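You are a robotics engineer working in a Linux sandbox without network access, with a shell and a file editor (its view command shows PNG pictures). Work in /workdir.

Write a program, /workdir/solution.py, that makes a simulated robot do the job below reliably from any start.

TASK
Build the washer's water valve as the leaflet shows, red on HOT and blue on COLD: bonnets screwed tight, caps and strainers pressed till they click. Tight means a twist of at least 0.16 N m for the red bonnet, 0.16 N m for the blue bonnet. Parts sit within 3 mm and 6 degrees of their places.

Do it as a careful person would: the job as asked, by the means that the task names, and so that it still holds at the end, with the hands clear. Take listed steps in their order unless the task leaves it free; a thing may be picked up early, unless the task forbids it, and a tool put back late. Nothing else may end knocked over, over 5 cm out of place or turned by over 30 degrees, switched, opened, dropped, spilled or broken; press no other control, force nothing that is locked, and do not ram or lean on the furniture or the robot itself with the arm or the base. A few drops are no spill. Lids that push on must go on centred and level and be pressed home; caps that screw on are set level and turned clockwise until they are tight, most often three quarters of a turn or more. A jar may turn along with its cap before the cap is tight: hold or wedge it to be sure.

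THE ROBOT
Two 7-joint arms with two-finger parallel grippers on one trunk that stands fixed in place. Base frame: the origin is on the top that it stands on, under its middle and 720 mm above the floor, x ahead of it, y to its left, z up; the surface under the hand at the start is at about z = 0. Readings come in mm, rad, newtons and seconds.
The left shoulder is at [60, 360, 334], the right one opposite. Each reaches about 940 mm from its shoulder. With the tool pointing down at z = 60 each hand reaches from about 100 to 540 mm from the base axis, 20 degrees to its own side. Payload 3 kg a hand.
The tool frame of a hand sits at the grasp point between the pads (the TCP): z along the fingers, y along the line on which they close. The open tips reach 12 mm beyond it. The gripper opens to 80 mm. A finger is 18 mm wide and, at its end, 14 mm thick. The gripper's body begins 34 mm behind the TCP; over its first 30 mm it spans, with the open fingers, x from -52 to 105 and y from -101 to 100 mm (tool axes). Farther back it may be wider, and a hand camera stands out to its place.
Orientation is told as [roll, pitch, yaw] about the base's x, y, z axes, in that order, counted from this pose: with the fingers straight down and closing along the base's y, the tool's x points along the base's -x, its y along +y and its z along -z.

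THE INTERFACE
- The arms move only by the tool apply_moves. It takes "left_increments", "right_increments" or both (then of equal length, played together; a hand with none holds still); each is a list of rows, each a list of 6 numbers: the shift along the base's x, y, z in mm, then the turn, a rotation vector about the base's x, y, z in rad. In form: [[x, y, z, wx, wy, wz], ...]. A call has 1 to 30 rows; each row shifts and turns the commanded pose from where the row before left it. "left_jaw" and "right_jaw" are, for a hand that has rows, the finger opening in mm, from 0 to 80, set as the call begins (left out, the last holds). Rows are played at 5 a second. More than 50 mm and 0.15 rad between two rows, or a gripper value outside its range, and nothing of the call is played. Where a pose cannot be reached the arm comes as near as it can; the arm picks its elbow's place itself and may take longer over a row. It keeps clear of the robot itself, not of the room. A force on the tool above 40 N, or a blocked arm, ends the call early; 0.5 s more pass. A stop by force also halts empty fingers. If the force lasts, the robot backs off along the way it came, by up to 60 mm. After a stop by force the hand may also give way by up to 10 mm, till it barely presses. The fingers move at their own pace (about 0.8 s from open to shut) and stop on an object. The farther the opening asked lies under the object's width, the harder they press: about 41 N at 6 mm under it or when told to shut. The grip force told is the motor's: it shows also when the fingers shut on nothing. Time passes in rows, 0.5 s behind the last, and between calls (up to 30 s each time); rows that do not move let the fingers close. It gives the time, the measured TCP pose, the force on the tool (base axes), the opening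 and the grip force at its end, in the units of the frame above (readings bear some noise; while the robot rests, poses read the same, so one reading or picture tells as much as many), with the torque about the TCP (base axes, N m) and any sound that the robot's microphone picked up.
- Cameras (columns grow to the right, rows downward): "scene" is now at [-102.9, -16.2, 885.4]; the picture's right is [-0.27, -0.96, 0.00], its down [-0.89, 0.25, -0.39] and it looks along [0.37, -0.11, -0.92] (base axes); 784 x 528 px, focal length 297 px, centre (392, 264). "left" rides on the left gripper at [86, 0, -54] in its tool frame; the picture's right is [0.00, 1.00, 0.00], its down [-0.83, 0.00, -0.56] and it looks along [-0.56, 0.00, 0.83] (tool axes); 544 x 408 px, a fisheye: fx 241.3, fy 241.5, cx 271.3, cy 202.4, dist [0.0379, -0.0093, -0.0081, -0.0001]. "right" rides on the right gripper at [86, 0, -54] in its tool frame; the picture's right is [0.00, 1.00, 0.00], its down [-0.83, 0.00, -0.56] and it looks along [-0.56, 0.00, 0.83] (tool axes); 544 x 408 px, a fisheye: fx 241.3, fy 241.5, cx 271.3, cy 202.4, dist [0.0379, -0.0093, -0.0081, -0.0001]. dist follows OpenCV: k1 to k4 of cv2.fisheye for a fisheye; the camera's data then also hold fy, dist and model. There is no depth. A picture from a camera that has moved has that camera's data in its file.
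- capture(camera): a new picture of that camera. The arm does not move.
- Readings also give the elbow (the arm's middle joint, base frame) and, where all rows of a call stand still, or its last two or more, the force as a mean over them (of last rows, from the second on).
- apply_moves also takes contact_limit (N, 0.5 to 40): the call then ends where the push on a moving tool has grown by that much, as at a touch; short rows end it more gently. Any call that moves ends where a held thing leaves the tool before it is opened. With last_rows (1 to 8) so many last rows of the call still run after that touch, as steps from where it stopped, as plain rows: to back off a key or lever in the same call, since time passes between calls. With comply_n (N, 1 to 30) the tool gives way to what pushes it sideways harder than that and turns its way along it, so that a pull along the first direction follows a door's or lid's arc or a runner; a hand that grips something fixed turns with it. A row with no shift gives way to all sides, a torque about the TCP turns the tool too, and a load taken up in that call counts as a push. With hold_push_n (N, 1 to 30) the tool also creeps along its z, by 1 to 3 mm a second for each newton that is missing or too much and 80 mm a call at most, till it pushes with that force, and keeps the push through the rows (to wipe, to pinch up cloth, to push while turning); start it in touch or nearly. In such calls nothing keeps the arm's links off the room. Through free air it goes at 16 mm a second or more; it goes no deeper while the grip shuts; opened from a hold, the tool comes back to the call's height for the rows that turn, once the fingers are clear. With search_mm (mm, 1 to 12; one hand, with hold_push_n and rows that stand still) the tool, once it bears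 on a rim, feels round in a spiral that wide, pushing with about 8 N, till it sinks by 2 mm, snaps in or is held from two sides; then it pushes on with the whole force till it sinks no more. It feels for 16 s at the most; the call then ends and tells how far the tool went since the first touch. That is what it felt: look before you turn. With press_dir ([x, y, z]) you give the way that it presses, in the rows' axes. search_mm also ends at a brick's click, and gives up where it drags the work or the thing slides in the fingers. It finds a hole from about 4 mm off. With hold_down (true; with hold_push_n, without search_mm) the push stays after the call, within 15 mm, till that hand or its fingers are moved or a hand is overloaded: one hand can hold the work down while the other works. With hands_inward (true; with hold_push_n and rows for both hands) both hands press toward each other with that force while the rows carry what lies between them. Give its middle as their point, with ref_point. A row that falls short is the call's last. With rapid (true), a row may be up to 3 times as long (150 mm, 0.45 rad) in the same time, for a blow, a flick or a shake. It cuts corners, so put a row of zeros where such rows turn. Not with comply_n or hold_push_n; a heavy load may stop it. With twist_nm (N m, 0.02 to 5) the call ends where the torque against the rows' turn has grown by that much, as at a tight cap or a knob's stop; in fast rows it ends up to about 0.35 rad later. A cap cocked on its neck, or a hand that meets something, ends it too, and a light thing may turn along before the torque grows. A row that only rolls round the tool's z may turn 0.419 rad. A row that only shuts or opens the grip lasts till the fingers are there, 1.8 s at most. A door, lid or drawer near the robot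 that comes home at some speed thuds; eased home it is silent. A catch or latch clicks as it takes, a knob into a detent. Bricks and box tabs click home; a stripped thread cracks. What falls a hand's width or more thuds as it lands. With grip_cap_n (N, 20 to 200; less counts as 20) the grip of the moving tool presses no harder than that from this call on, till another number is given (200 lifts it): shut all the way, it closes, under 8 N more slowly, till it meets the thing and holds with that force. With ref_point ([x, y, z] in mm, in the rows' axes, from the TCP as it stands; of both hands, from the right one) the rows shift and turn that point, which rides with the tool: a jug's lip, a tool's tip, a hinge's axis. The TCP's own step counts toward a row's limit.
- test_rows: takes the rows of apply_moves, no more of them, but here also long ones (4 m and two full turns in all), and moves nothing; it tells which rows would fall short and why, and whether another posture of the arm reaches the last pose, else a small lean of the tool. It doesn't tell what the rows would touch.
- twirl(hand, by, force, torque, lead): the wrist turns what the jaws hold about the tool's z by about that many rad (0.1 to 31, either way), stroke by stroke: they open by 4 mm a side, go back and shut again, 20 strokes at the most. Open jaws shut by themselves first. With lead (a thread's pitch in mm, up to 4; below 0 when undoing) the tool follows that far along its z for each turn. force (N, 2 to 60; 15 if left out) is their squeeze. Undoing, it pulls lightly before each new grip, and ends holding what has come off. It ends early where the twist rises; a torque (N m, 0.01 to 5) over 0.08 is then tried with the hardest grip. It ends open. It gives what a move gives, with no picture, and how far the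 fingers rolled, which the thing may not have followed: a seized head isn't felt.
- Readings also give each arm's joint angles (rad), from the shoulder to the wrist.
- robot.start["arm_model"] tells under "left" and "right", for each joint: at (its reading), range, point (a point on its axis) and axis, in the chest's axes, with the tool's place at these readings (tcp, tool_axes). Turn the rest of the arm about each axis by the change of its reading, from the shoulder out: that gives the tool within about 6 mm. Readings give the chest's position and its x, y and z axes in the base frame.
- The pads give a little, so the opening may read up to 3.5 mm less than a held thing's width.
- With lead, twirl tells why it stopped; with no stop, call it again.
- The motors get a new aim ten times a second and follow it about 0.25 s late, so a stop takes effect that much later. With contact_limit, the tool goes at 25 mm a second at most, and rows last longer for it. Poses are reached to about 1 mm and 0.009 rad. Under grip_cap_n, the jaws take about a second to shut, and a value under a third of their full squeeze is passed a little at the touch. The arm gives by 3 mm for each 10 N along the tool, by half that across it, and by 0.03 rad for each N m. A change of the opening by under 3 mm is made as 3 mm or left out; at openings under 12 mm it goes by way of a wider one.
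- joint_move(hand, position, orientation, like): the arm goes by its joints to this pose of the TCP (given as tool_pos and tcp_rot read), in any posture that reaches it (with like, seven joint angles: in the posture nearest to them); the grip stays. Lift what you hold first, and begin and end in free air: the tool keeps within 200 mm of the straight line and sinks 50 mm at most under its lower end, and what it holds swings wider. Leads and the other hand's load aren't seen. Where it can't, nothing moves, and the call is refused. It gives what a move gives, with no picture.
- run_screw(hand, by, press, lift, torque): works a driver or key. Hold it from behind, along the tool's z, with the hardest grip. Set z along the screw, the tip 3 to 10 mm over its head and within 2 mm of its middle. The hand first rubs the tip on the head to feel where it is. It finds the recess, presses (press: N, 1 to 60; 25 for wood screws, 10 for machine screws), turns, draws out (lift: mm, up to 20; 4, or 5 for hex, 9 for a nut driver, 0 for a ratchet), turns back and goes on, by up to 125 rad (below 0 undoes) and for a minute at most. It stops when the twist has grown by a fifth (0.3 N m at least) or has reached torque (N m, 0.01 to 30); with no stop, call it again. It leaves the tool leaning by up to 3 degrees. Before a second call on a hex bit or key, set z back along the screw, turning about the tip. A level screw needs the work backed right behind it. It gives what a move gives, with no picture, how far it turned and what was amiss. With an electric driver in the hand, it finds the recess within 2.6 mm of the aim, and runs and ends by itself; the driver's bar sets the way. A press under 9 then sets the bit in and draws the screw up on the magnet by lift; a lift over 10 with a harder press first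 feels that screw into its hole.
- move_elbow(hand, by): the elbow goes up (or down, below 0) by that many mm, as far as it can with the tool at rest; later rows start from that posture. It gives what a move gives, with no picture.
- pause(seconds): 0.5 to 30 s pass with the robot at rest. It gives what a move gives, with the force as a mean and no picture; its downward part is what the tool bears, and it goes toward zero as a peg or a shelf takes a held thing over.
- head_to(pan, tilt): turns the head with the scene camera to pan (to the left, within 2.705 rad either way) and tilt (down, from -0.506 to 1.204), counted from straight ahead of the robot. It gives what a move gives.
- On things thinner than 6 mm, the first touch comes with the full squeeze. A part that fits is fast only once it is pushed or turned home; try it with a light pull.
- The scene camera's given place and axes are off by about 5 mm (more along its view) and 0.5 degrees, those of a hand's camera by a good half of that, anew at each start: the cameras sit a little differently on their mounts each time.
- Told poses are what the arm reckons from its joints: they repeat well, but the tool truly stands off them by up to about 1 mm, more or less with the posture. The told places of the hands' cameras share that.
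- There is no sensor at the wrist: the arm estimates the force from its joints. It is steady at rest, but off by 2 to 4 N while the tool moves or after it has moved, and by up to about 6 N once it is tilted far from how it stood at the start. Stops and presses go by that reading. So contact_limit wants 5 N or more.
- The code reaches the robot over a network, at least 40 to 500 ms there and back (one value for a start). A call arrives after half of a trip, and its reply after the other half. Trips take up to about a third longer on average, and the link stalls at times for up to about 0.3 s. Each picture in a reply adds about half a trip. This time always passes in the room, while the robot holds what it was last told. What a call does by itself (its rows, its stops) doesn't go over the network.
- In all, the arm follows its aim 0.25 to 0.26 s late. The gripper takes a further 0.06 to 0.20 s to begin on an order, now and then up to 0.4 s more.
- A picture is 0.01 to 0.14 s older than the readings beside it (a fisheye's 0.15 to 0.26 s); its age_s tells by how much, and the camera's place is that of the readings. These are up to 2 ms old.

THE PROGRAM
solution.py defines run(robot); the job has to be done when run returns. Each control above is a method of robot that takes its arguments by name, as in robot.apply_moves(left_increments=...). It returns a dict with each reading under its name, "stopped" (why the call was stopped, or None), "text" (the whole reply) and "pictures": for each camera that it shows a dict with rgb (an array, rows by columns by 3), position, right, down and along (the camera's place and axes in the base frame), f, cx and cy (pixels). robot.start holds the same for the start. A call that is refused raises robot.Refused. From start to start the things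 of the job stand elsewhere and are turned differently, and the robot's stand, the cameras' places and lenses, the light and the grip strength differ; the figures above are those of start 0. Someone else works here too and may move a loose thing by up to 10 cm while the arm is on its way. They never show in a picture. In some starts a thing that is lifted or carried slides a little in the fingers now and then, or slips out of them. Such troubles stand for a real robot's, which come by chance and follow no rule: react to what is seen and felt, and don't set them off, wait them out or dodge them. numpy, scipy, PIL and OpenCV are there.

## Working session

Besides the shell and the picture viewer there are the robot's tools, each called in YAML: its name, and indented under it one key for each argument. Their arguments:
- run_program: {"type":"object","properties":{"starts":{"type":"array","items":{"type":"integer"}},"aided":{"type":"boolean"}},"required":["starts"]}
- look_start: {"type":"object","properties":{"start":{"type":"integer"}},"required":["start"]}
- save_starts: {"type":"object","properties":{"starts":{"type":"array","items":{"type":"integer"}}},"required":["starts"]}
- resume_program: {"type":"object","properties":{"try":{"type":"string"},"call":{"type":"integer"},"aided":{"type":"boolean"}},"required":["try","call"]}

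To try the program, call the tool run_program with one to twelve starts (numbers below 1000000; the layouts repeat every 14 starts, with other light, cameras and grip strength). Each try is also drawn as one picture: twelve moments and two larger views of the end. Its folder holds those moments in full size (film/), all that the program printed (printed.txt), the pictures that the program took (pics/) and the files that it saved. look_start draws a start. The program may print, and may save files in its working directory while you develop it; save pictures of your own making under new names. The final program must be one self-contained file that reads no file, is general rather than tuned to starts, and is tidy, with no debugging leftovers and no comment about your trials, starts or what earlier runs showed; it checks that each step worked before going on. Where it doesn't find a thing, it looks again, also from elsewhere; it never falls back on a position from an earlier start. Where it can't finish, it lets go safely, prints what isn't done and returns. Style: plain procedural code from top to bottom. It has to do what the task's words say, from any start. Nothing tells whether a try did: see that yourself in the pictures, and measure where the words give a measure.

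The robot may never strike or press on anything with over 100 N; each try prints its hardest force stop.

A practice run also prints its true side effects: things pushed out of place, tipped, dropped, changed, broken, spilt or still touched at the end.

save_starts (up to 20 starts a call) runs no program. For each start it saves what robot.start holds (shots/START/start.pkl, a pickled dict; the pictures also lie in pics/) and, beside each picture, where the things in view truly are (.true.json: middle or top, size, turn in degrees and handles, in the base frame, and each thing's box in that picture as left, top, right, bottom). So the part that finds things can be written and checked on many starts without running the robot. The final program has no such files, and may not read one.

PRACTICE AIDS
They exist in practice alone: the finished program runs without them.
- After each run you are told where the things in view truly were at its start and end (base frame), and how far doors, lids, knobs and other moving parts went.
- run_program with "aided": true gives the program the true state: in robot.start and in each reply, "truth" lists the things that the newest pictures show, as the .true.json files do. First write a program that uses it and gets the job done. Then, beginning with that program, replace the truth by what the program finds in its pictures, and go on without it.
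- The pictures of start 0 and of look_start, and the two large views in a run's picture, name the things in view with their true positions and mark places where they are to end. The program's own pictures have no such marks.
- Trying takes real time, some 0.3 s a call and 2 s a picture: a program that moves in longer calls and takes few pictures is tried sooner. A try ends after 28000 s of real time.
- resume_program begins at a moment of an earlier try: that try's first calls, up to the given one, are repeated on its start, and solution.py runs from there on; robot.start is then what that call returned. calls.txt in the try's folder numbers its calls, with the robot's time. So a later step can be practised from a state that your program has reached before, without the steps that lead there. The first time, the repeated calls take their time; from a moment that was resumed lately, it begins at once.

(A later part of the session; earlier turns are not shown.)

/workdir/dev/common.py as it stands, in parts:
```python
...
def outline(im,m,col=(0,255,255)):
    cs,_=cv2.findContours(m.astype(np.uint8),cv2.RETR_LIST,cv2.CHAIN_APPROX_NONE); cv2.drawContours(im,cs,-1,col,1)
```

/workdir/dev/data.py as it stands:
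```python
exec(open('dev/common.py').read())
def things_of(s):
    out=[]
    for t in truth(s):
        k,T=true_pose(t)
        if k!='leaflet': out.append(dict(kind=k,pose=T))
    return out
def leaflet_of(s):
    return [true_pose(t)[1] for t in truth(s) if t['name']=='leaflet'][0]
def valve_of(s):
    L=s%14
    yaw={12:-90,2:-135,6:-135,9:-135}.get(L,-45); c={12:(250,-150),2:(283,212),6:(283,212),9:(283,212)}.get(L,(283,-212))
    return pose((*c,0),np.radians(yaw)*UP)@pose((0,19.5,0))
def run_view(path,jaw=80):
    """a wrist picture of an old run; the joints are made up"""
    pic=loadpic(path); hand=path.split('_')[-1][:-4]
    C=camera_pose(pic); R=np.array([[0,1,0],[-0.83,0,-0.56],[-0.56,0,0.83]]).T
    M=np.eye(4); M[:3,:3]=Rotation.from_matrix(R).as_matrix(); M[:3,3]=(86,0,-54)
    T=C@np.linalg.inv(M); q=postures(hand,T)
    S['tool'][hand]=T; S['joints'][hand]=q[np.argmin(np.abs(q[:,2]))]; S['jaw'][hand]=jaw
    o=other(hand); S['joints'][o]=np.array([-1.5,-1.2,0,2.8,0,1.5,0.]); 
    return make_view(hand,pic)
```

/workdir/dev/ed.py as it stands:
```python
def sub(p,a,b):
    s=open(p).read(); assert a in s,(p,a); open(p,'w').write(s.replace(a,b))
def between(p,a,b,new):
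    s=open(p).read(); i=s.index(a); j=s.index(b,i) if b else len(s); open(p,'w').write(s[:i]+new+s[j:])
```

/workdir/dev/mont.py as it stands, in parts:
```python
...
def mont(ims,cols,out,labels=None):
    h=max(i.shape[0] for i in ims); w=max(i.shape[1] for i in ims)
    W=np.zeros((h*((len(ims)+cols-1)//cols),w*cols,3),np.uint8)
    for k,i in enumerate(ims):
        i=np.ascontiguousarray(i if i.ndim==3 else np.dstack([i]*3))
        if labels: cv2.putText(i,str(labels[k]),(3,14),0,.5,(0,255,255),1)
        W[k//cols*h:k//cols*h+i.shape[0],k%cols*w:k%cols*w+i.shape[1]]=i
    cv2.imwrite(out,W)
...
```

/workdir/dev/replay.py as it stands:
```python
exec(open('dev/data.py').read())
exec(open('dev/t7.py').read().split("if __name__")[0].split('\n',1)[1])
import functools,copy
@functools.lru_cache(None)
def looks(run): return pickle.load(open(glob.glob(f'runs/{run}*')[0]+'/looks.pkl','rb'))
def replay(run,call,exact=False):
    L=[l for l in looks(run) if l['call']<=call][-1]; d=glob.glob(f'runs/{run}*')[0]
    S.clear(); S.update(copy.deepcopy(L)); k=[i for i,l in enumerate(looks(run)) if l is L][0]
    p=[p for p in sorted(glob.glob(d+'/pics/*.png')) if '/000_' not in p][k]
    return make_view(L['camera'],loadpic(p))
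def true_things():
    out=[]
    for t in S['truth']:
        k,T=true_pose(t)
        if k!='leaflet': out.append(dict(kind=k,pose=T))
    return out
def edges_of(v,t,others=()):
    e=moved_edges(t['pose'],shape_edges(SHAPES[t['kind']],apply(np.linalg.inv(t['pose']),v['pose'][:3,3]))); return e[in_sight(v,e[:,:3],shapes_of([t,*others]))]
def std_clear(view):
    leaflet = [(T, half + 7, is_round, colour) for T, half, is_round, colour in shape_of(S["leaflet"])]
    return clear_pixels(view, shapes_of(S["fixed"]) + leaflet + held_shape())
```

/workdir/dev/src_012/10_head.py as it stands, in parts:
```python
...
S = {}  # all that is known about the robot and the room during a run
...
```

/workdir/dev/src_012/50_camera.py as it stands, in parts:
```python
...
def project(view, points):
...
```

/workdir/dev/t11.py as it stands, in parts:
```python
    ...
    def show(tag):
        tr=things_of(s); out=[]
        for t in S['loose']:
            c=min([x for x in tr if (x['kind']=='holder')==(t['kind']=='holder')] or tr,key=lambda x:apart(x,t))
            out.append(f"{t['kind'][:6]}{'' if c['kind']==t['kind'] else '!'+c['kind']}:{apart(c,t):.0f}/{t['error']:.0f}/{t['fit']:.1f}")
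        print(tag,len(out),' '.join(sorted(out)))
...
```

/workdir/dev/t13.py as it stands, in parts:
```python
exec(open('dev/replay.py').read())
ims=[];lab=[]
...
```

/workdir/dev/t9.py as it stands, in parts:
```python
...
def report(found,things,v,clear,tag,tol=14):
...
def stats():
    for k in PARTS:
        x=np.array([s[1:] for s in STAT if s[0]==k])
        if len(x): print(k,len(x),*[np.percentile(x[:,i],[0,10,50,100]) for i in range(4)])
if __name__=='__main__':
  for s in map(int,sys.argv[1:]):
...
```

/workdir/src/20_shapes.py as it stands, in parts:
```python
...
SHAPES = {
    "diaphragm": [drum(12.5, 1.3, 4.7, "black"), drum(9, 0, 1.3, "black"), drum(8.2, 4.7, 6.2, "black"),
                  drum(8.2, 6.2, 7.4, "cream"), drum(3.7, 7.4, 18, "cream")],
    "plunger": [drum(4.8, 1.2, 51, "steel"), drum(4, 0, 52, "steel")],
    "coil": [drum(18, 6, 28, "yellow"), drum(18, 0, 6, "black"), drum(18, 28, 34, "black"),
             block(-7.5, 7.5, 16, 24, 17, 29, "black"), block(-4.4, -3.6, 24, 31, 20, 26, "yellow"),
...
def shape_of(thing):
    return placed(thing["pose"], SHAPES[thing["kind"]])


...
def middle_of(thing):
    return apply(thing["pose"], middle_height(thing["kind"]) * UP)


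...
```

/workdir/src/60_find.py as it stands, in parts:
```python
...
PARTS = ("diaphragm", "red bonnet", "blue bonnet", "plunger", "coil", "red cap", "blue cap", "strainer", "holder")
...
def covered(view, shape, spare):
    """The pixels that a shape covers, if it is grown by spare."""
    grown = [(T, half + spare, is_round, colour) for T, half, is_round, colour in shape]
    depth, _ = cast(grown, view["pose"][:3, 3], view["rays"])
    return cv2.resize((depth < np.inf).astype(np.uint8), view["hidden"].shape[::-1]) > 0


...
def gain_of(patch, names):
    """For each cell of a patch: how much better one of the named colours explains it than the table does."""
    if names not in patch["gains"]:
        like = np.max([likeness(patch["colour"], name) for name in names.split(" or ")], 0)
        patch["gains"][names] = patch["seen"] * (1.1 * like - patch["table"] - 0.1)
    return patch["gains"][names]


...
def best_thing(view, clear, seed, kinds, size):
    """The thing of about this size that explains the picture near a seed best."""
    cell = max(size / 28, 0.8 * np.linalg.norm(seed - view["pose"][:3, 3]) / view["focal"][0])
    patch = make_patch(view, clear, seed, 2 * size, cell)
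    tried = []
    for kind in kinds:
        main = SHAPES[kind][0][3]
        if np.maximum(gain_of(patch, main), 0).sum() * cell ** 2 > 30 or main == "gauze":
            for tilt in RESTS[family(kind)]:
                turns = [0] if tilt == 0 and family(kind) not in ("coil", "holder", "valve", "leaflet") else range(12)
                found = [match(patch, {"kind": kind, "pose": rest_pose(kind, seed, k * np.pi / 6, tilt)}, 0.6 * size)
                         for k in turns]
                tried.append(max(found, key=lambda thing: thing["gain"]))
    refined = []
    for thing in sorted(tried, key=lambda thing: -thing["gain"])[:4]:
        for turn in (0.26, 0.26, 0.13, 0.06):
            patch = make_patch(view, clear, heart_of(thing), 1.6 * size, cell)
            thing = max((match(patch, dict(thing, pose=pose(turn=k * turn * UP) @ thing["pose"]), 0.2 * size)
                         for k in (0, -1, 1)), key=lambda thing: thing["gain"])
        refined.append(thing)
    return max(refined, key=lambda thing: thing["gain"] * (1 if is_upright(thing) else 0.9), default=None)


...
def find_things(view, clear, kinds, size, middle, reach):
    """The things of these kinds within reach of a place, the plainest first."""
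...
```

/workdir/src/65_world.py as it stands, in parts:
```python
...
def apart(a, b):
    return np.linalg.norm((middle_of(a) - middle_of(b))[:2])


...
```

View /workdir/a.png

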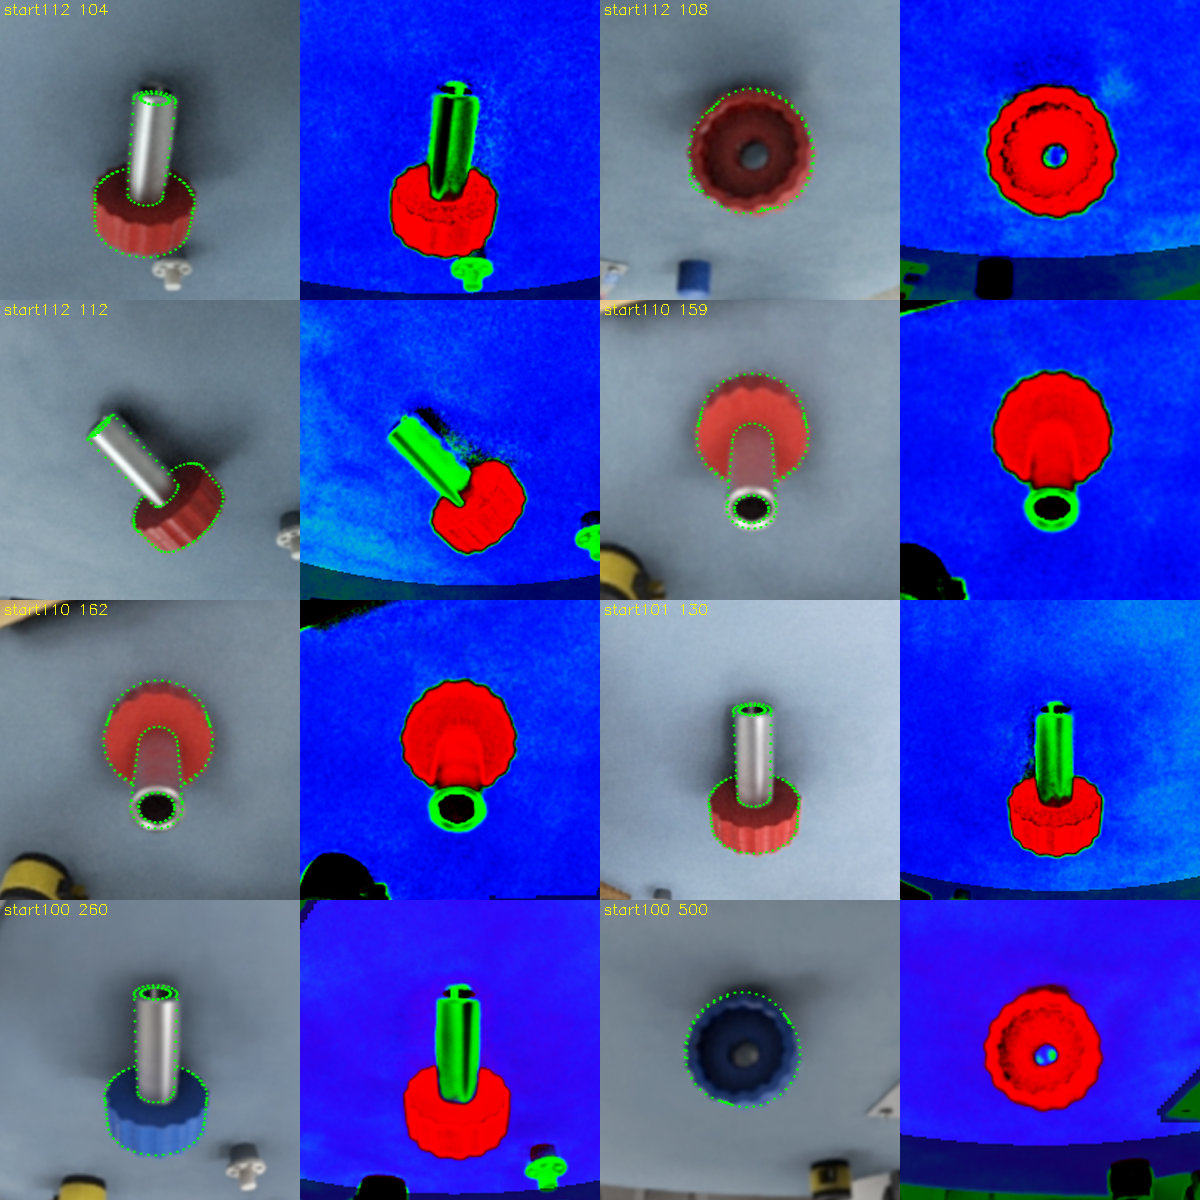

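```bash
cd /workdir && export OMP_NUM_THREADS=1 OPENBLAS_NUM_THREADS=1 && (python3 dev/t9.py $(seq 0 16) > /tmp/o1 2>&1 & python3 dev/t9.py $(seq 17 33) > /tmp/o2 2>&1; wait); cat /tmp/o1 /tmp/o2 | cut -c1-170
```

```text
0 [697.88 422.86] leaf [-0.25 -1.45] 0.5 0.88 valve [-3.87  1.06] 0.1 0.72 3.6
1 [705.75 424.83] leaf [15.3   7.48] -0.1 0.92 valve [11.14  4.23] 0.1 0.8 4.0
2 [705.03 425.46] leaf [-0.75  9.97] 0.9 0.81 valve [0.73 3.42] 0.1 0.76 2.8
  2 2.7s WRONG blue cap [155. -58.] as blue cap tilt 1.6 dy -34 fit 0.93 gain 9 seen 0.99
  2 2.7s EXTRA holder [137.1  112.59] tilt 0.0 fit 0.87 gain 47 seen 1.00 cr 0.64
3 [695.19 422.62] leaf [-7.09 14.12] 2.0 0.81 valve [-0.38 13.36] 0.1 0.73 3.7
  3 3.1s MISS red bonnet [ 531. -519.] vis 0.96
  3 3.1s WRONG blue bonnet [  45. -162.] as blue bonnet tilt 1.9 dy 44 fit 0.79 gain 17 seen 1.00
  3 3.1s EXTRA red bonnet [ 523.77 -496.36] tilt 0.0 fit 0.72 gain 8 seen 0.86 cr 0.35
4 [705.1  421.93] leaf [ 16.38 -20.05] -0.9 0.89 valve [  9.86 -11.77] 0.1 0.77 3.9
  4 3.7s WRONG diaphragm [ 603. -425.] as strainer tilt 0.0 dy -23 fit 0.61 gain 2 seen 0.98
5 [641.83 419.53] leaf [-6.52  4.53] 2.4 0.84 valve [-12.52   4.63] 0.1 0.73 4.5
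  5 3.9s EXTRA strainer [ 720.62 -598.  ] tilt 0.0 fit 0.38 gain 1 seen 0.52 cr 0.55
6 [662.49 425.64] leaf [10.5   3.66] 1.4 0.85 valve [0.81 3.17] 0.1 0.76 3.0
  6 3.7s WRONG blue bonnet [634. 345.] as blue bonnet tilt 1.9 dy 49 fit 0.80 gain 10 seen 1.00
  6 3.7s EXTRA holder [121.15  66.47] tilt 0.0 fit 0.87 gain 46 seen 0.96 cr 0.58
  6 3.7s EXTRA strainer [656.26 339.94] tilt 1.3 fit 0.41 gain 1 seen 0.80 cr 0.59
7 [701.77 424.95] leaf [ 3.08 -5.8 ] -1.9 0.9 valve [-3.36 -4.  ] 0.1 0.78 3.7
8 [693.85 419.6 ] leaf [-4.25  7.87] -1.5 0.85 valve [-0.2   3.87] 0.1 0.75 4.2
9 [699.54 422.91] leaf [-0.41  7.35] 0.4 0.87 valve [0.18 6.94] 0.1 0.76 3.7
  9 2.9s WRONG diaphragm [605. 310.] as strainer tilt 0.0 dy 116 fit 0.50 gain 2 seen 0.98
  9 2.9s EXTRA holder [222.95  -1.38] tilt 0.0 fit 0.84 gain 46 seen 1.00 cr 0.58
10 [698.68 419.38] leaf [-18.87 -12.65] 0.4 0.87 valve [-10.76  -8.69] 0.1 0.77 3.3
  10 2.5s MISS red cap [ 190. -327.] vis 0.64
11 [695.76 421.5 ] leaf [-9.29 -2.8 ] -1.6 0.85 valve [-3.27  1.16] 0.1 0.75 3.1
12 [671.31 424.11] leaf [1.14 9.34] 2.0 0.94 valve [ 0.48 11.33] -0.0 0.78 2.8
  12 2.9s WRONG diaphragm [ 452. -470.] as strainer tilt 0.0 dy -64 fit 0.56 gain 2 seen 0.99
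  12 2.9s WRONG blue cap [ 129. -226.] as blue cap tilt 1.6 dy -41 fit 0.95 gain 9 seen 0.99
13 [706.87 426.48] leaf [ 2.46 -3.38] 1.6 0.86 valve [ 1.98 -7.58] 0.1 0.76 3.3
14 [700.79 423.7 ] leaf [-4.89 12.35] -0.1 0.9 valve [-4.32 12.01] 0.1 0.75 3.3
15 [698.59 422.54] leaf [ 1.48 -5.62] -0.1 0.87 valve [ 2.95 -2.61] 0.1 0.75 3.5
  15 2.7s EXTRA diaphragm [ 273.01 -373.99] tilt 2.1 fit 0.71 gain 3 seen 0.89 cr 0.50
16 [706.89 426.29] leaf [6.98 8.46] 0.9 0.87 valve [6.28 8.61] 0.1 0.78 3.5
  16 3.0s WRONG blue cap [155. -58.] as blue cap tilt 1.6 dy 150 fit 0.94 gain 9 seen 0.99
  16 3.0s EXTRA holder [140.33 117.05] tilt 0.0 fit 0.85 gain 46 seen 1.00 cr 0.53
diaphragm 31 [0.62 0.65 0.76 0.84] [0. 0. 0. 0.] [0.66 0.92 0.94 0.98] [ 1.57  2.86  6.17 18.75]
red bonnet 15 [0.63 0.66 0.78 0.86] [0. 0. 0. 0.] [0.37 0.64 0.71 0.79] [ 2.81  3.35  9.37 19.95]
blue bonnet 17 [0.76 0.78 0.8  0.88] [0. 0. 0. 0.] [0.72 0.73 0.77 0.84] [ 0.85  2.59 11.3  19.68]
coil 31 [0.47 0.49 0.56 0.64] [0. 0. 0. 0.] [0.46 0.79 0.9  0.93] [ 1.03  2.74  8.06 20.4 ]
red cap 16 [0.8  0.81 0.91 0.94] [0. 0. 0. 0.] [0.58 0.6  0.63 0.7 ] [ 2.33  2.93  8.05 18.  ]
blue cap 15 [0.9  0.9  0.92 0.95] [0. 0. 0. 0.] [0.68 0.7  0.78 0.85] [ 1.71  2.36  6.91 18.51]
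strainer 36 [0.5  0.74 0.86 0.97] [0. 0. 0. 0.] [0.51 0.59 0.86 0.96] [ 1.94  3.26  9.32 18.93]
holder 13 [0.69 0.71 0.78 0.85] [0. 0. 0. 0.] [0.43 0.62 0.68 0.77] [ 2.72  3.48  8.53 21.23]
17 [694.64 419.85] leaf [-4.27 -1.48] 2.0 0.83 valve [-2.87 -1.46] 0.1 0.72 4.5
  17 3.8s WRONG red bonnet [ 530. -519.] as red bonnet tilt 0.0 dy 38 fit 0.54 gain 7 seen 0.99
  17 3.8s WRONG blue bonnet [  44. -162.] as blue bonnet tilt 1.9 dy 44 fit 0.77 gain 16 seen 1.00
18 [687.3  424.07] leaf [  1.02 -12.07] -0.9 0.86 valve [  5.01 -12.68] 0.1 0.79 3.4
19 [709.11 426.95] leaf [4.11 3.  ] -1.0 0.87 valve [-0.5   0.15] 0.1 0.77 3.4
20 [705.77 422.13] leaf [12.9  10.54] 1.4 0.88 valve [9.67 9.03] 0.1 0.78 3.5
  20 3.2s MISS blue bonnet [634. 345.] vis 1.00
  20 3.2s WRONG blue cap [-93. 175.] as blue cap tilt 1.6 dy -150 fit 0.88 gain 8 seen 0.99
  20 3.2s EXTRA holder [129.59  71.38] tilt 0.0 fit 0.90 gain 50 seen 0.99 cr 0.58
  20 3.2s EXTRA blue bonnet [639.03 371.46] tilt 1.9 fit 0.85 gain 10 seen 1.00 cr 0.74
21 [701.26 424.82] leaf [ 4.25 10.7 ] -1.9 0.91 valve [-1.94  7.61] 0.1 0.78 3.9
  21 3.9s WRONG diaphragm [ 478. -342.] as strainer tilt 0.0 dy -119 fit 0.53 gain 2 seen 0.99
  21 3.9s WRONG blue cap [ 120. -191.] as blue cap tilt 1.6 dy 121 fit 0.89 gain 8 seen 0.99
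22 [655.53 420.08] leaf [7.39 1.09] -1.5 0.87 valve [5.66 0.16] 0.1 0.75 4.7
23 [699.8  421.63] leaf [ 4.36 10.7 ] 0.4 0.82 valve [5.51 6.67] 0.1 0.74 4.7
24 [706.16 424.25] leaf [13.35 -0.99] 0.4 0.9 valve [13.28  2.86] 0.1 0.79 3.8
  24 3.3s EXTRA diaphragm [103.13  17.16] tilt 2.1 fit 0.48 gain 2 seen 0.62 cr 0.40
25 [704.56 423.3 ] leaf [17.11 -9.95] 1.9 0.91 valve [ 8.78 -3.75] 0.1 0.79 4.7
26 [695.56 421.41] leaf [1.51 9.81] -1.4 0.91 valve [-1.6   5.62] -0.0 0.78 3.0
27 [668.86 421.4 ] leaf [ -4.69 -12.82] 1.6 0.83 valve [-1.34 -7.43] 0.1 0.77 3.7
28 [700.64 430.35] leaf [ 8.05 -3.81] -3.6 0.86 valve [ 5.22 -7.24] 0.1 0.75 3.1
  28 3.9s WRONG coil [ 67.91 116.19] as diaphragm tilt 2.1 dy -113 fit 0.50 gain 2 seen 0.91
  28 3.9s EXTRA diaphragm [ 90.85 121.64] tilt 2.1 fit 0.79 gain 4 seen 0.99 cr 0.52
  28 3.9s EXTRA diaphragm [91.81 15.48] tilt 2.1 fit 0.64 gain 1 seen 0.44 cr 0.42
  28 3.9s EXTRA diaphragm [ 91.66 -13.8 ] tilt 2.1 fit 0.52 gain 1 seen 0.37 cr 0.40
29 [692.01 420.16] leaf [ 4.52 -4.42] -3.6 0.87 valve [ 2.62 -3.07] 0.1 0.71 3.1
  29 3.1s EXTRA diaphragm [ 271.4  -369.42] tilt 2.1 fit 0.81 gain 2 seen 0.67 cr 0.40
30 [704.05 424.86] leaf [8.5  1.34] 0.9 0.85 valve [ 4.73 -1.21] -0.1 0.74 2.5
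  30 3.4s WRONG blue cap [155. -58.] as blue cap tilt 1.6 dy 154 fit 0.95 gain 9 seen 0.99
  30 3.4s EXTRA holder [138.43 108.02] tilt 0.0 fit 0.87 gain 47 seen 1.00 cr 0.64
31 [670.84 424.01] leaf [ 7.05 -8.43] -1.4 0.81 valve [ 3.01 -5.03] 0.1 0.75 2.9
  31 2.9s WRONG blue bonnet [  44. -162.] as blue bonnet tilt 1.9 dy 44 fit 0.81 gain 17 seen 1.00
32 [700.84 421.48] leaf [ 2.9  -8.93] 2.6 0.88 valve [ 1.98 -2.93] 0.1 0.78 4.2
  32 5.1s WRONG diaphragm [ 603. -425.] as strainer tilt 0.0 dy -23 fit 0.55 gain 2 seen 0.98
33 [693.04 418.11] leaf [-12.02 -15.46] 2.4 0.83 valve [-7.79 -9.13] 0.1 0.74 3.1
  33 3.0s MISS blue bonnet [238. 100.] vis 1.00
  33 3.0s EXTRA blue bonnet [218.12  83.33] tilt 0.0 fit 0.79 gain 14 seen 1.00 cr 0.69
diaphragm 33 [0.5  0.63 0.71 0.83] [0. 0. 0. 0.] [0.51 0.9  0.94 0.97] [ 2.75  5.23  9.15 19.17]
red bonnet 14 [0.54 0.66 0.73 0.84] [0. 0. 0. 0.] [0.52 0.63 0.7  0.8 ] [ 2.04  3.71  9.56 17.51]
blue bonnet 15 [0.72 0.75 0.8  0.86] [0. 0. 0. 0.] [0.71 0.73 0.81 0.87] [ 3.86  4.44  7.55 16.38]
coil 31 [0.48 0.51 0.56 0.65] [0. 0. 0. 0.] [0.44 0.82 0.9  0.94] [ 1.93  4.81  7.93 13.82]
red cap 17 [0.83 0.87 0.92 0.95] [0. 0. 0. 0.] [0.48 0.54 0.66 0.73] [ 3.04  5.27  8.66 15.07]
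blue cap 14 [0.88 0.89 0.93 0.97] [0. 0. 0. 0.] [0.62 0.74 0.8  0.88] [ 3.58  3.79  7.27 18.75]
strainer 34 [0.53 0.71 0.85 0.97] [0. 0. 0. 0.] [0.52 0.61 0.89 0.96] [ 0.39  3.7   8.79 20.62]
holder 15 [0.7  0.71 0.75 0.85] [0. 0. 0. 0.] [0.52 0.58 0.69 0.77] [ 2.4   3.75  8.75 15.45]
```

```bash
cd /workdir && python3 - <<'E'
exec(open('dev/ed.py').read())
sub('src/60_find.py','''        main = SHAPES[kind][0][3]
        if np.maximum(gain_of(patch, main), 0).sum() * cell ** 2 > 30 or main == "gauze":
''','''        shown = max(np.maximum(gain_of(patch, piece[3]), 0).sum() for piece in SHAPES[kind][:2]) * cell ** 2
        if shown > 30 or kind == "strainer":
''')
E
cat > dev/t15.py <<'E'
exec(open('dev/replay.py').read())
exec(open('dev/t9.py').read().split("if __name__")[0].split('\n',1)[1])
done=[]
for run in sys.argv[1:]:
  for L in looks(run):
    if L['camera']=='scene' or L['camera'] not in L['mount'] or not L['truth']: continue
    T=L['tool'][L['camera']]; key=np.r_[T[:3,3]/25,T[:3,:3].ravel()*4,len(L['fixed'])*5,bool(L['held'])*5]
    if any(np.abs(key-k).max()<1 for k in done): continue
    done.append(key); v=replay(run,L['call']); clear=std_clear(v); t0=time.time()
    mid=T[:3,3]+40*T[:3,2]; F=find_things(v,clear,PARTS,42,mid,170)
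    tr=[t for t in true_things() if np.abs(middle_of(t)-mid)[:2].max()<190 and middle_of(t)[2]<36]
    report(F,[t for t in tr if np.abs(middle_of(t)-mid)[:2].max()<150 or any(apart(f,t)<22 for f in F)],v,clear,f"{run[4:]} {L['call']} {time.time()-t0:.1f}s")
  done=[]
stats()
E
export OMP_NUM_THREADS=1 OPENBLAS_NUM_THREADS=1; (python3 dev/t15.py 012_start100 012_start101 > /tmp/o1 2>&1 & python3 dev/t15.py 012_start110 012_start112 > /tmp/o2 2>&1; wait); cat /tmp/o1 /tmp/o2 | cut -c1-170
```

```text
  start100 45 2.9s EXTRA holder [131.44 111.59] tilt 0.0 fit 0.50 gain 197 seen 0.99 cr 0.61
  start100 45 2.9s EXTRA plunger [106.39  99.08] tilt 0.0 fit 0.65 gain 17 seen 0.72 cr 0.16
  start100 45 2.9s EXTRA plunger [156.49 124.1 ] tilt 0.0 fit 0.66 gain 32 seen 1.00 cr 0.33
  start100 52 2.6s EXTRA holder [131.34 111.74] tilt 0.0 fit 0.50 gain 198 seen 1.00 cr 0.61
  start100 52 2.6s EXTRA plunger [106.13  99.58] tilt 0.0 fit 0.60 gain 17 seen 0.75 cr 0.16
  start100 52 2.6s EXTRA plunger [156.57 123.9 ] tilt 0.0 fit 0.66 gain 32 seen 1.00 cr 0.33
  start100 85 2.8s EXTRA plunger [157.01 122.71] tilt 0.0 fit 0.47 gain 62 seen 0.99 cr 0.24
  start100 92 2.2s EXTRA plunger [156.82 122.6 ] tilt 0.0 fit 0.48 gain 61 seen 0.99 cr 0.20
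  start100 97 0.9s EXTRA plunger [ 85.63 -61.45] tilt 1.6 fit 0.22 gain 14 seen 0.99 cr 0.75
  start100 115 3.0s EXTRA plunger [157.14 123.56] tilt 0.0 fit 0.57 gain 40 seen 0.99 cr 0.31
  start100 132 4.0s EXTRA red bonnet [353.6  265.63] tilt 0.0 fit 0.46 gain 93 seen 0.52 cr 0.36
  start100 184 1.7s WRONG blue bonnet [373. 351.] as blue bonnet tilt 1.9 dy 53 fit 0.83 gain 497 seen 0.97
  start100 398 1.2s WRONG blue bonnet [414. 331.] as blue bonnet tilt 1.9 dy -43 fit 0.85 gain 712 seen 1.00
  start100 398 1.2s EXTRA coil [198.18 387.61] tilt 0.0 fit 0.46 gain 36 seen 0.55 cr 0.50
  start100 404 1.4s WRONG blue bonnet [414. 331.] as blue bonnet tilt 1.9 dy -43 fit 0.81 gain 564 seen 1.00
  start100 408 1.8s WRONG blue bonnet [414. 331.] as blue bonnet tilt 1.9 dy -39 fit 0.85 gain 484 seen 1.00
  start100 419 1.7s WRONG blue bonnet [414. 331.] as blue bonnet tilt 1.9 dy -39 fit 0.77 gain 554 seen 1.00
  start100 419 1.7s EXTRA red cap [622.36 439.64] tilt 0.0 fit 0.84 gain 75 seen 0.80 cr 0.57
  start100 442 1.8s WRONG blue bonnet [414. 331.] as blue bonnet tilt 1.9 dy -47 fit 0.86 gain 430 seen 1.00
  start100 453 1.1s WRONG blue bonnet [414. 331.] as blue bonnet tilt 1.9 dy -39 fit 0.88 gain 536 seen 1.00
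  start100 463 2.5s WRONG blue bonnet [414. 331.] as blue bonnet tilt 1.9 dy -43 fit 0.84 gain 466 seen 1.00
  start100 463 2.5s EXTRA plunger [362.45 414.32] tilt 1.6 fit 0.16 gain 18 seen 1.00 cr 0.78
  start100 471 1.4s WRONG blue bonnet [414. 331.] as blue bonnet tilt 1.9 dy -39 fit 0.84 gain 537 seen 0.99
  start100 522 1.9s WRONG blue bonnet [414. 331.] as blue bonnet tilt 1.9 dy -43 fit 0.84 gain 423 seen 1.00
  start101 45 6.0s EXTRA diaphragm [ 350.29 -367.21] tilt 0.0 fit 0.70 gain 30 seen 0.99 cr 0.73
  start101 52 6.1s EXTRA diaphragm [ 350.49 -367.26] tilt 0.0 fit 0.72 gain 31 seen 0.99 cr 0.75
  start101 56 2.0s WRONG red bonnet [ 530. -519.] as red bonnet tilt 1.9 dy -52 fit 0.78 gain 179 seen 0.98
  start101 64 5.0s EXTRA plunger [ 462.53 -249.69] tilt 0.0 fit 0.49 gain 58 seen 0.99 cr 0.28
  start101 71 5.6s EXTRA plunger [ 462.44 -249.64] tilt 0.0 fit 0.49 gain 58 seen 0.99 cr 0.28
diaphragm 6 [0.82 0.82 0.83 0.88] [0.01 0.01 0.01 0.01] [0.95 0.95 0.96 0.97] [0.34 0.38 0.86 1.93]
red bonnet 11 [0.55 0.74 0.78 0.86] [0.02 0.02 0.03 0.06] [0.55 0.74 0.87 0.91] [ 0.59  0.65  1.87 17.38]
blue bonnet 23 [0.64 0.77 0.84 0.88] [0.01 0.02 0.05 0.07] [0.63 0.72 0.87 0.94] [ 0.71  0.87  2.04 17.33]
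coil 22 [0.48 0.61 0.67 0.74] [0.   0.01 0.01 0.1 ] [0.24 0.43 0.63 0.96] [0.4  0.45 1.05 2.91]
red cap 7 [0.71 0.78 0.85 0.88] [0.   0.01 0.01 0.01] [0.43 0.56 0.82 0.87] [0.21 0.5  0.99 1.6 ]
blue cap 6 [0.85 0.85 0.9  0.94] [0.01 0.01 0.01 0.02] [0.5  0.5  0.73 0.91] [0.57 0.73 1.37 1.74]
strainer 30 [0.62 0.72 0.8  0.95] [0.   0.01 0.01 0.04] [0.59 0.71 0.92 0.96] [0.17 0.94 1.63 5.82]
holder 8 [0.56 0.66 0.74 0.83] [0.02 0.03 0.06 0.09] [0.3  0.4  0.45 0.53] [0.42 0.48 0.97 1.24]
  start110 74 2.3s EXTRA holder [ 238.51 -339.95] tilt 0.0 fit 0.61 gain 289 seen 1.00 cr 0.68
  start110 74 2.3s EXTRA plunger [ 244.88 -367.21] tilt 0.0 fit 0.58 gain 19 seen 0.87 cr 0.31
  start110 74 2.3s EXTRA plunger [ 232.14 -312.68] tilt 0.0 fit 0.58 gain 29 seen 1.00 cr 0.47
  start110 81 3.8s EXTRA holder [ 238.77 -339.89] tilt 0.0 fit 0.60 gain 289 seen 1.00 cr 0.66
  start110 81 3.8s EXTRA plunger [ 245.04 -367.17] tilt 0.0 fit 0.65 gain 19 seen 0.79 cr 0.29
  start110 81 3.8s EXTRA plunger [ 232.5  -312.59] tilt 0.0 fit 0.59 gain 30 seen 1.00 cr 0.47
  start110 117 1.8s EXTRA plunger [ 246.54 -366.24] tilt 0.0 fit 0.48 gain 28 seen 0.75 cr 0.22
  start110 117 1.8s EXTRA plunger [ 233.71 -311.73] tilt 0.0 fit 0.48 gain 53 seen 0.99 cr 0.10
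  start110 124 1.7s EXTRA plunger [ 246.91 -366.56] tilt 0.0 fit 0.49 gain 28 seen 0.73 cr 0.21
  start110 124 1.7s EXTRA plunger [ 234.02 -312.06] tilt 0.0 fit 0.45 gain 50 seen 0.99 cr 0.10
  start110 131 3.1s EXTRA plunger [ 246.82 -364.19] tilt 0.0 fit 0.38 gain 33 seen 0.99 cr 0.31
  start110 136 2.5s EXTRA plunger [ 247.06 -364.86] tilt 0.0 fit 0.32 gain 21 seen 0.99 cr 0.05
  start110 136 2.5s EXTRA plunger [ 234.39 -310.31] tilt 0.0 fit 0.33 gain 10 seen 0.59 cr 0.10
  start110 152 5.0s MISS holder [ 240. -339.] vis 0.92
  start110 152 5.0s EXTRA holder [ 216.39 -345.87] tilt 0.0 fit 0.70 gain 344 seen 0.72 cr 0.28
  start110 159 2.4s EXTRA plunger [ 246.34 -365.37] tilt 0.0 fit 0.41 gain 35 seen 0.99 cr 0.02
  start110 159 2.4s EXTRA plunger [ 233.55 -310.85] tilt 0.0 fit 0.62 gain 40 seen 0.99 cr 0.00
  start110 159 2.4s EXTRA diaphragm [ 412.72 -389.55] tilt 2.1 fit 0.32 gain 7 seen 0.45 cr 0.47
  start110 162 2.9s EXTRA plunger [ 246.33 -365.58] tilt 0.0 fit 0.38 gain 57 seen 0.99 cr 0.23
  start110 235 2.9s EXTRA plunger [ 246.5  -365.41] tilt 0.0 fit 0.37 gain 35 seen 0.99 cr 0.21
  start110 235 2.9s EXTRA plunger [ 233.7 -310.9] tilt 0.0 fit 0.61 gain 39 seen 0.99 cr 0.00
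  start110 246 3.4s EXTRA plunger [ 245.93 -365.18] tilt 0.0 fit 0.35 gain 28 seen 0.99 cr 0.39
  start110 246 3.4s EXTRA plunger [ 233.39 -310.6 ] tilt 0.0 fit 0.32 gain 23 seen 0.99 cr 0.47
  start110 250 2.9s EXTRA plunger [ 245.53 -365.4 ] tilt 0.0 fit 0.51 gain 41 seen 1.00 cr 0.50
  start110 250 2.9s EXTRA plunger [ 233.06 -310.81] tilt 0.0 fit 0.41 gain 26 seen 0.65 cr 0.19
  start110 259 3.8s MISS blue cap [ 129. -226.] vis 1.00
  start110 259 3.8s EXTRA plunger [ 246.51 -367.15] tilt 0.0 fit 0.19 gain 5 seen 0.53 cr 0.09
  start110 259 3.8s EXTRA plunger [ 233.7  -312.63] tilt 0.0 fit 0.28 gain 16 seen 0.99 cr 0.02
  start110 282 3.6s MISS red cap [ 351. -199.] vis 1.00
  start110 282 3.6s EXTRA plunger [ 246.1  -365.47] tilt 0.0 fit 0.34 gain 25 seen 0.99 cr 0.46
  start110 282 3.6s EXTRA plunger [ 233.26 -310.96] tilt 0.0 fit 0.42 gain 36 seen 0.99 cr 0.40
  start110 290 3.2s EXTRA plunger [ 246.29 -365.36] tilt 0.0 fit 0.33 gain 31 seen 0.99 cr 0.28
  start110 290 3.2s EXTRA plunger [ 233.46 -310.85] tilt 0.0 fit 0.60 gain 39 seen 0.99 cr 0.03
  start110 305 3.1s EXTRA plunger [ 246.26 -365.52] tilt 0.0 fit 0.35 gain 26 seen 0.99 cr 0.25
  start110 305 3.1s EXTRA plunger [ 233.49 -311.  ] tilt 0.0 fit 0.28 gain 21 seen 0.99 cr 0.23
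  start110 359 6.2s WRONG red bonnet [ 298. -323.] as red bonnet tilt 1.9 dy 170 fit 0.56 gain 397 seen 1.00
  start110 359 6.2s MISS holder [ 240. -339.] vis 0.92
  start110 359 6.2s EXTRA holder [ 208.44 -354.01] tilt 0.0 fit 0.74 gain 277 seen 0.57 cr 0.29
Traceback (most recent call last):
  File "/workdir/dev/t15.py", line 11, in <module>
    tr=[t for t in true_things() if np.abs(middle_of(t)-mid)[:2].max()<190 and middle_of(t)[2]<36]
                                           ~~~~~~~~~^^^
  File "<string>", line 149, in middle_of
  File "<string>", line 145, in middle_height
KeyError: 'black pan support'
```

```bash
cd /workdir && python3 - <<'E'
exec(open('dev/ed.py').read())
sub('dev/replay.py',"if k!='leaflet': out","if k in PARTS: out")
E
cat > dev/show.py <<'E'
exec(open('dev/replay.py').read())
# usage: show.py run:call ...   draws what find_things sees
ims=[];lab=[]
for a in sys.argv[1:]:
    run,call=a.split(':'); v=replay(run,int(call)); clear=std_clear(v); T=S['tool'].get(v['camera'])
    F=find_things(v,clear,PARTS,42,*((T[:3,3]+40*T[:3,2],200) if T is not None else (S['table'][:3,3],750)))
    im=(255*(bgr(v)/255.)**.8*(.6+.4*clear[...,None])).astype(np.uint8)
    for f in F:
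        outline(im,covered(v,shape_of(f),0),(0,255,0)); cv2.putText(im,f"{f['kind']} {f['fit']:.2f}",tuple(project(v,middle_of(f)).astype(int)),0,.4,(0,255,255),1)
    ims.append(im); lab.append(a)
mont(ims,min(3,len(ims)),'a.png',lab)
E
python3 dev/show.py 012_start110:259 012_start110:282 012_start110:359 012_start100:97 012_start100:463 012_start110:152
```

```text
(no output)
```

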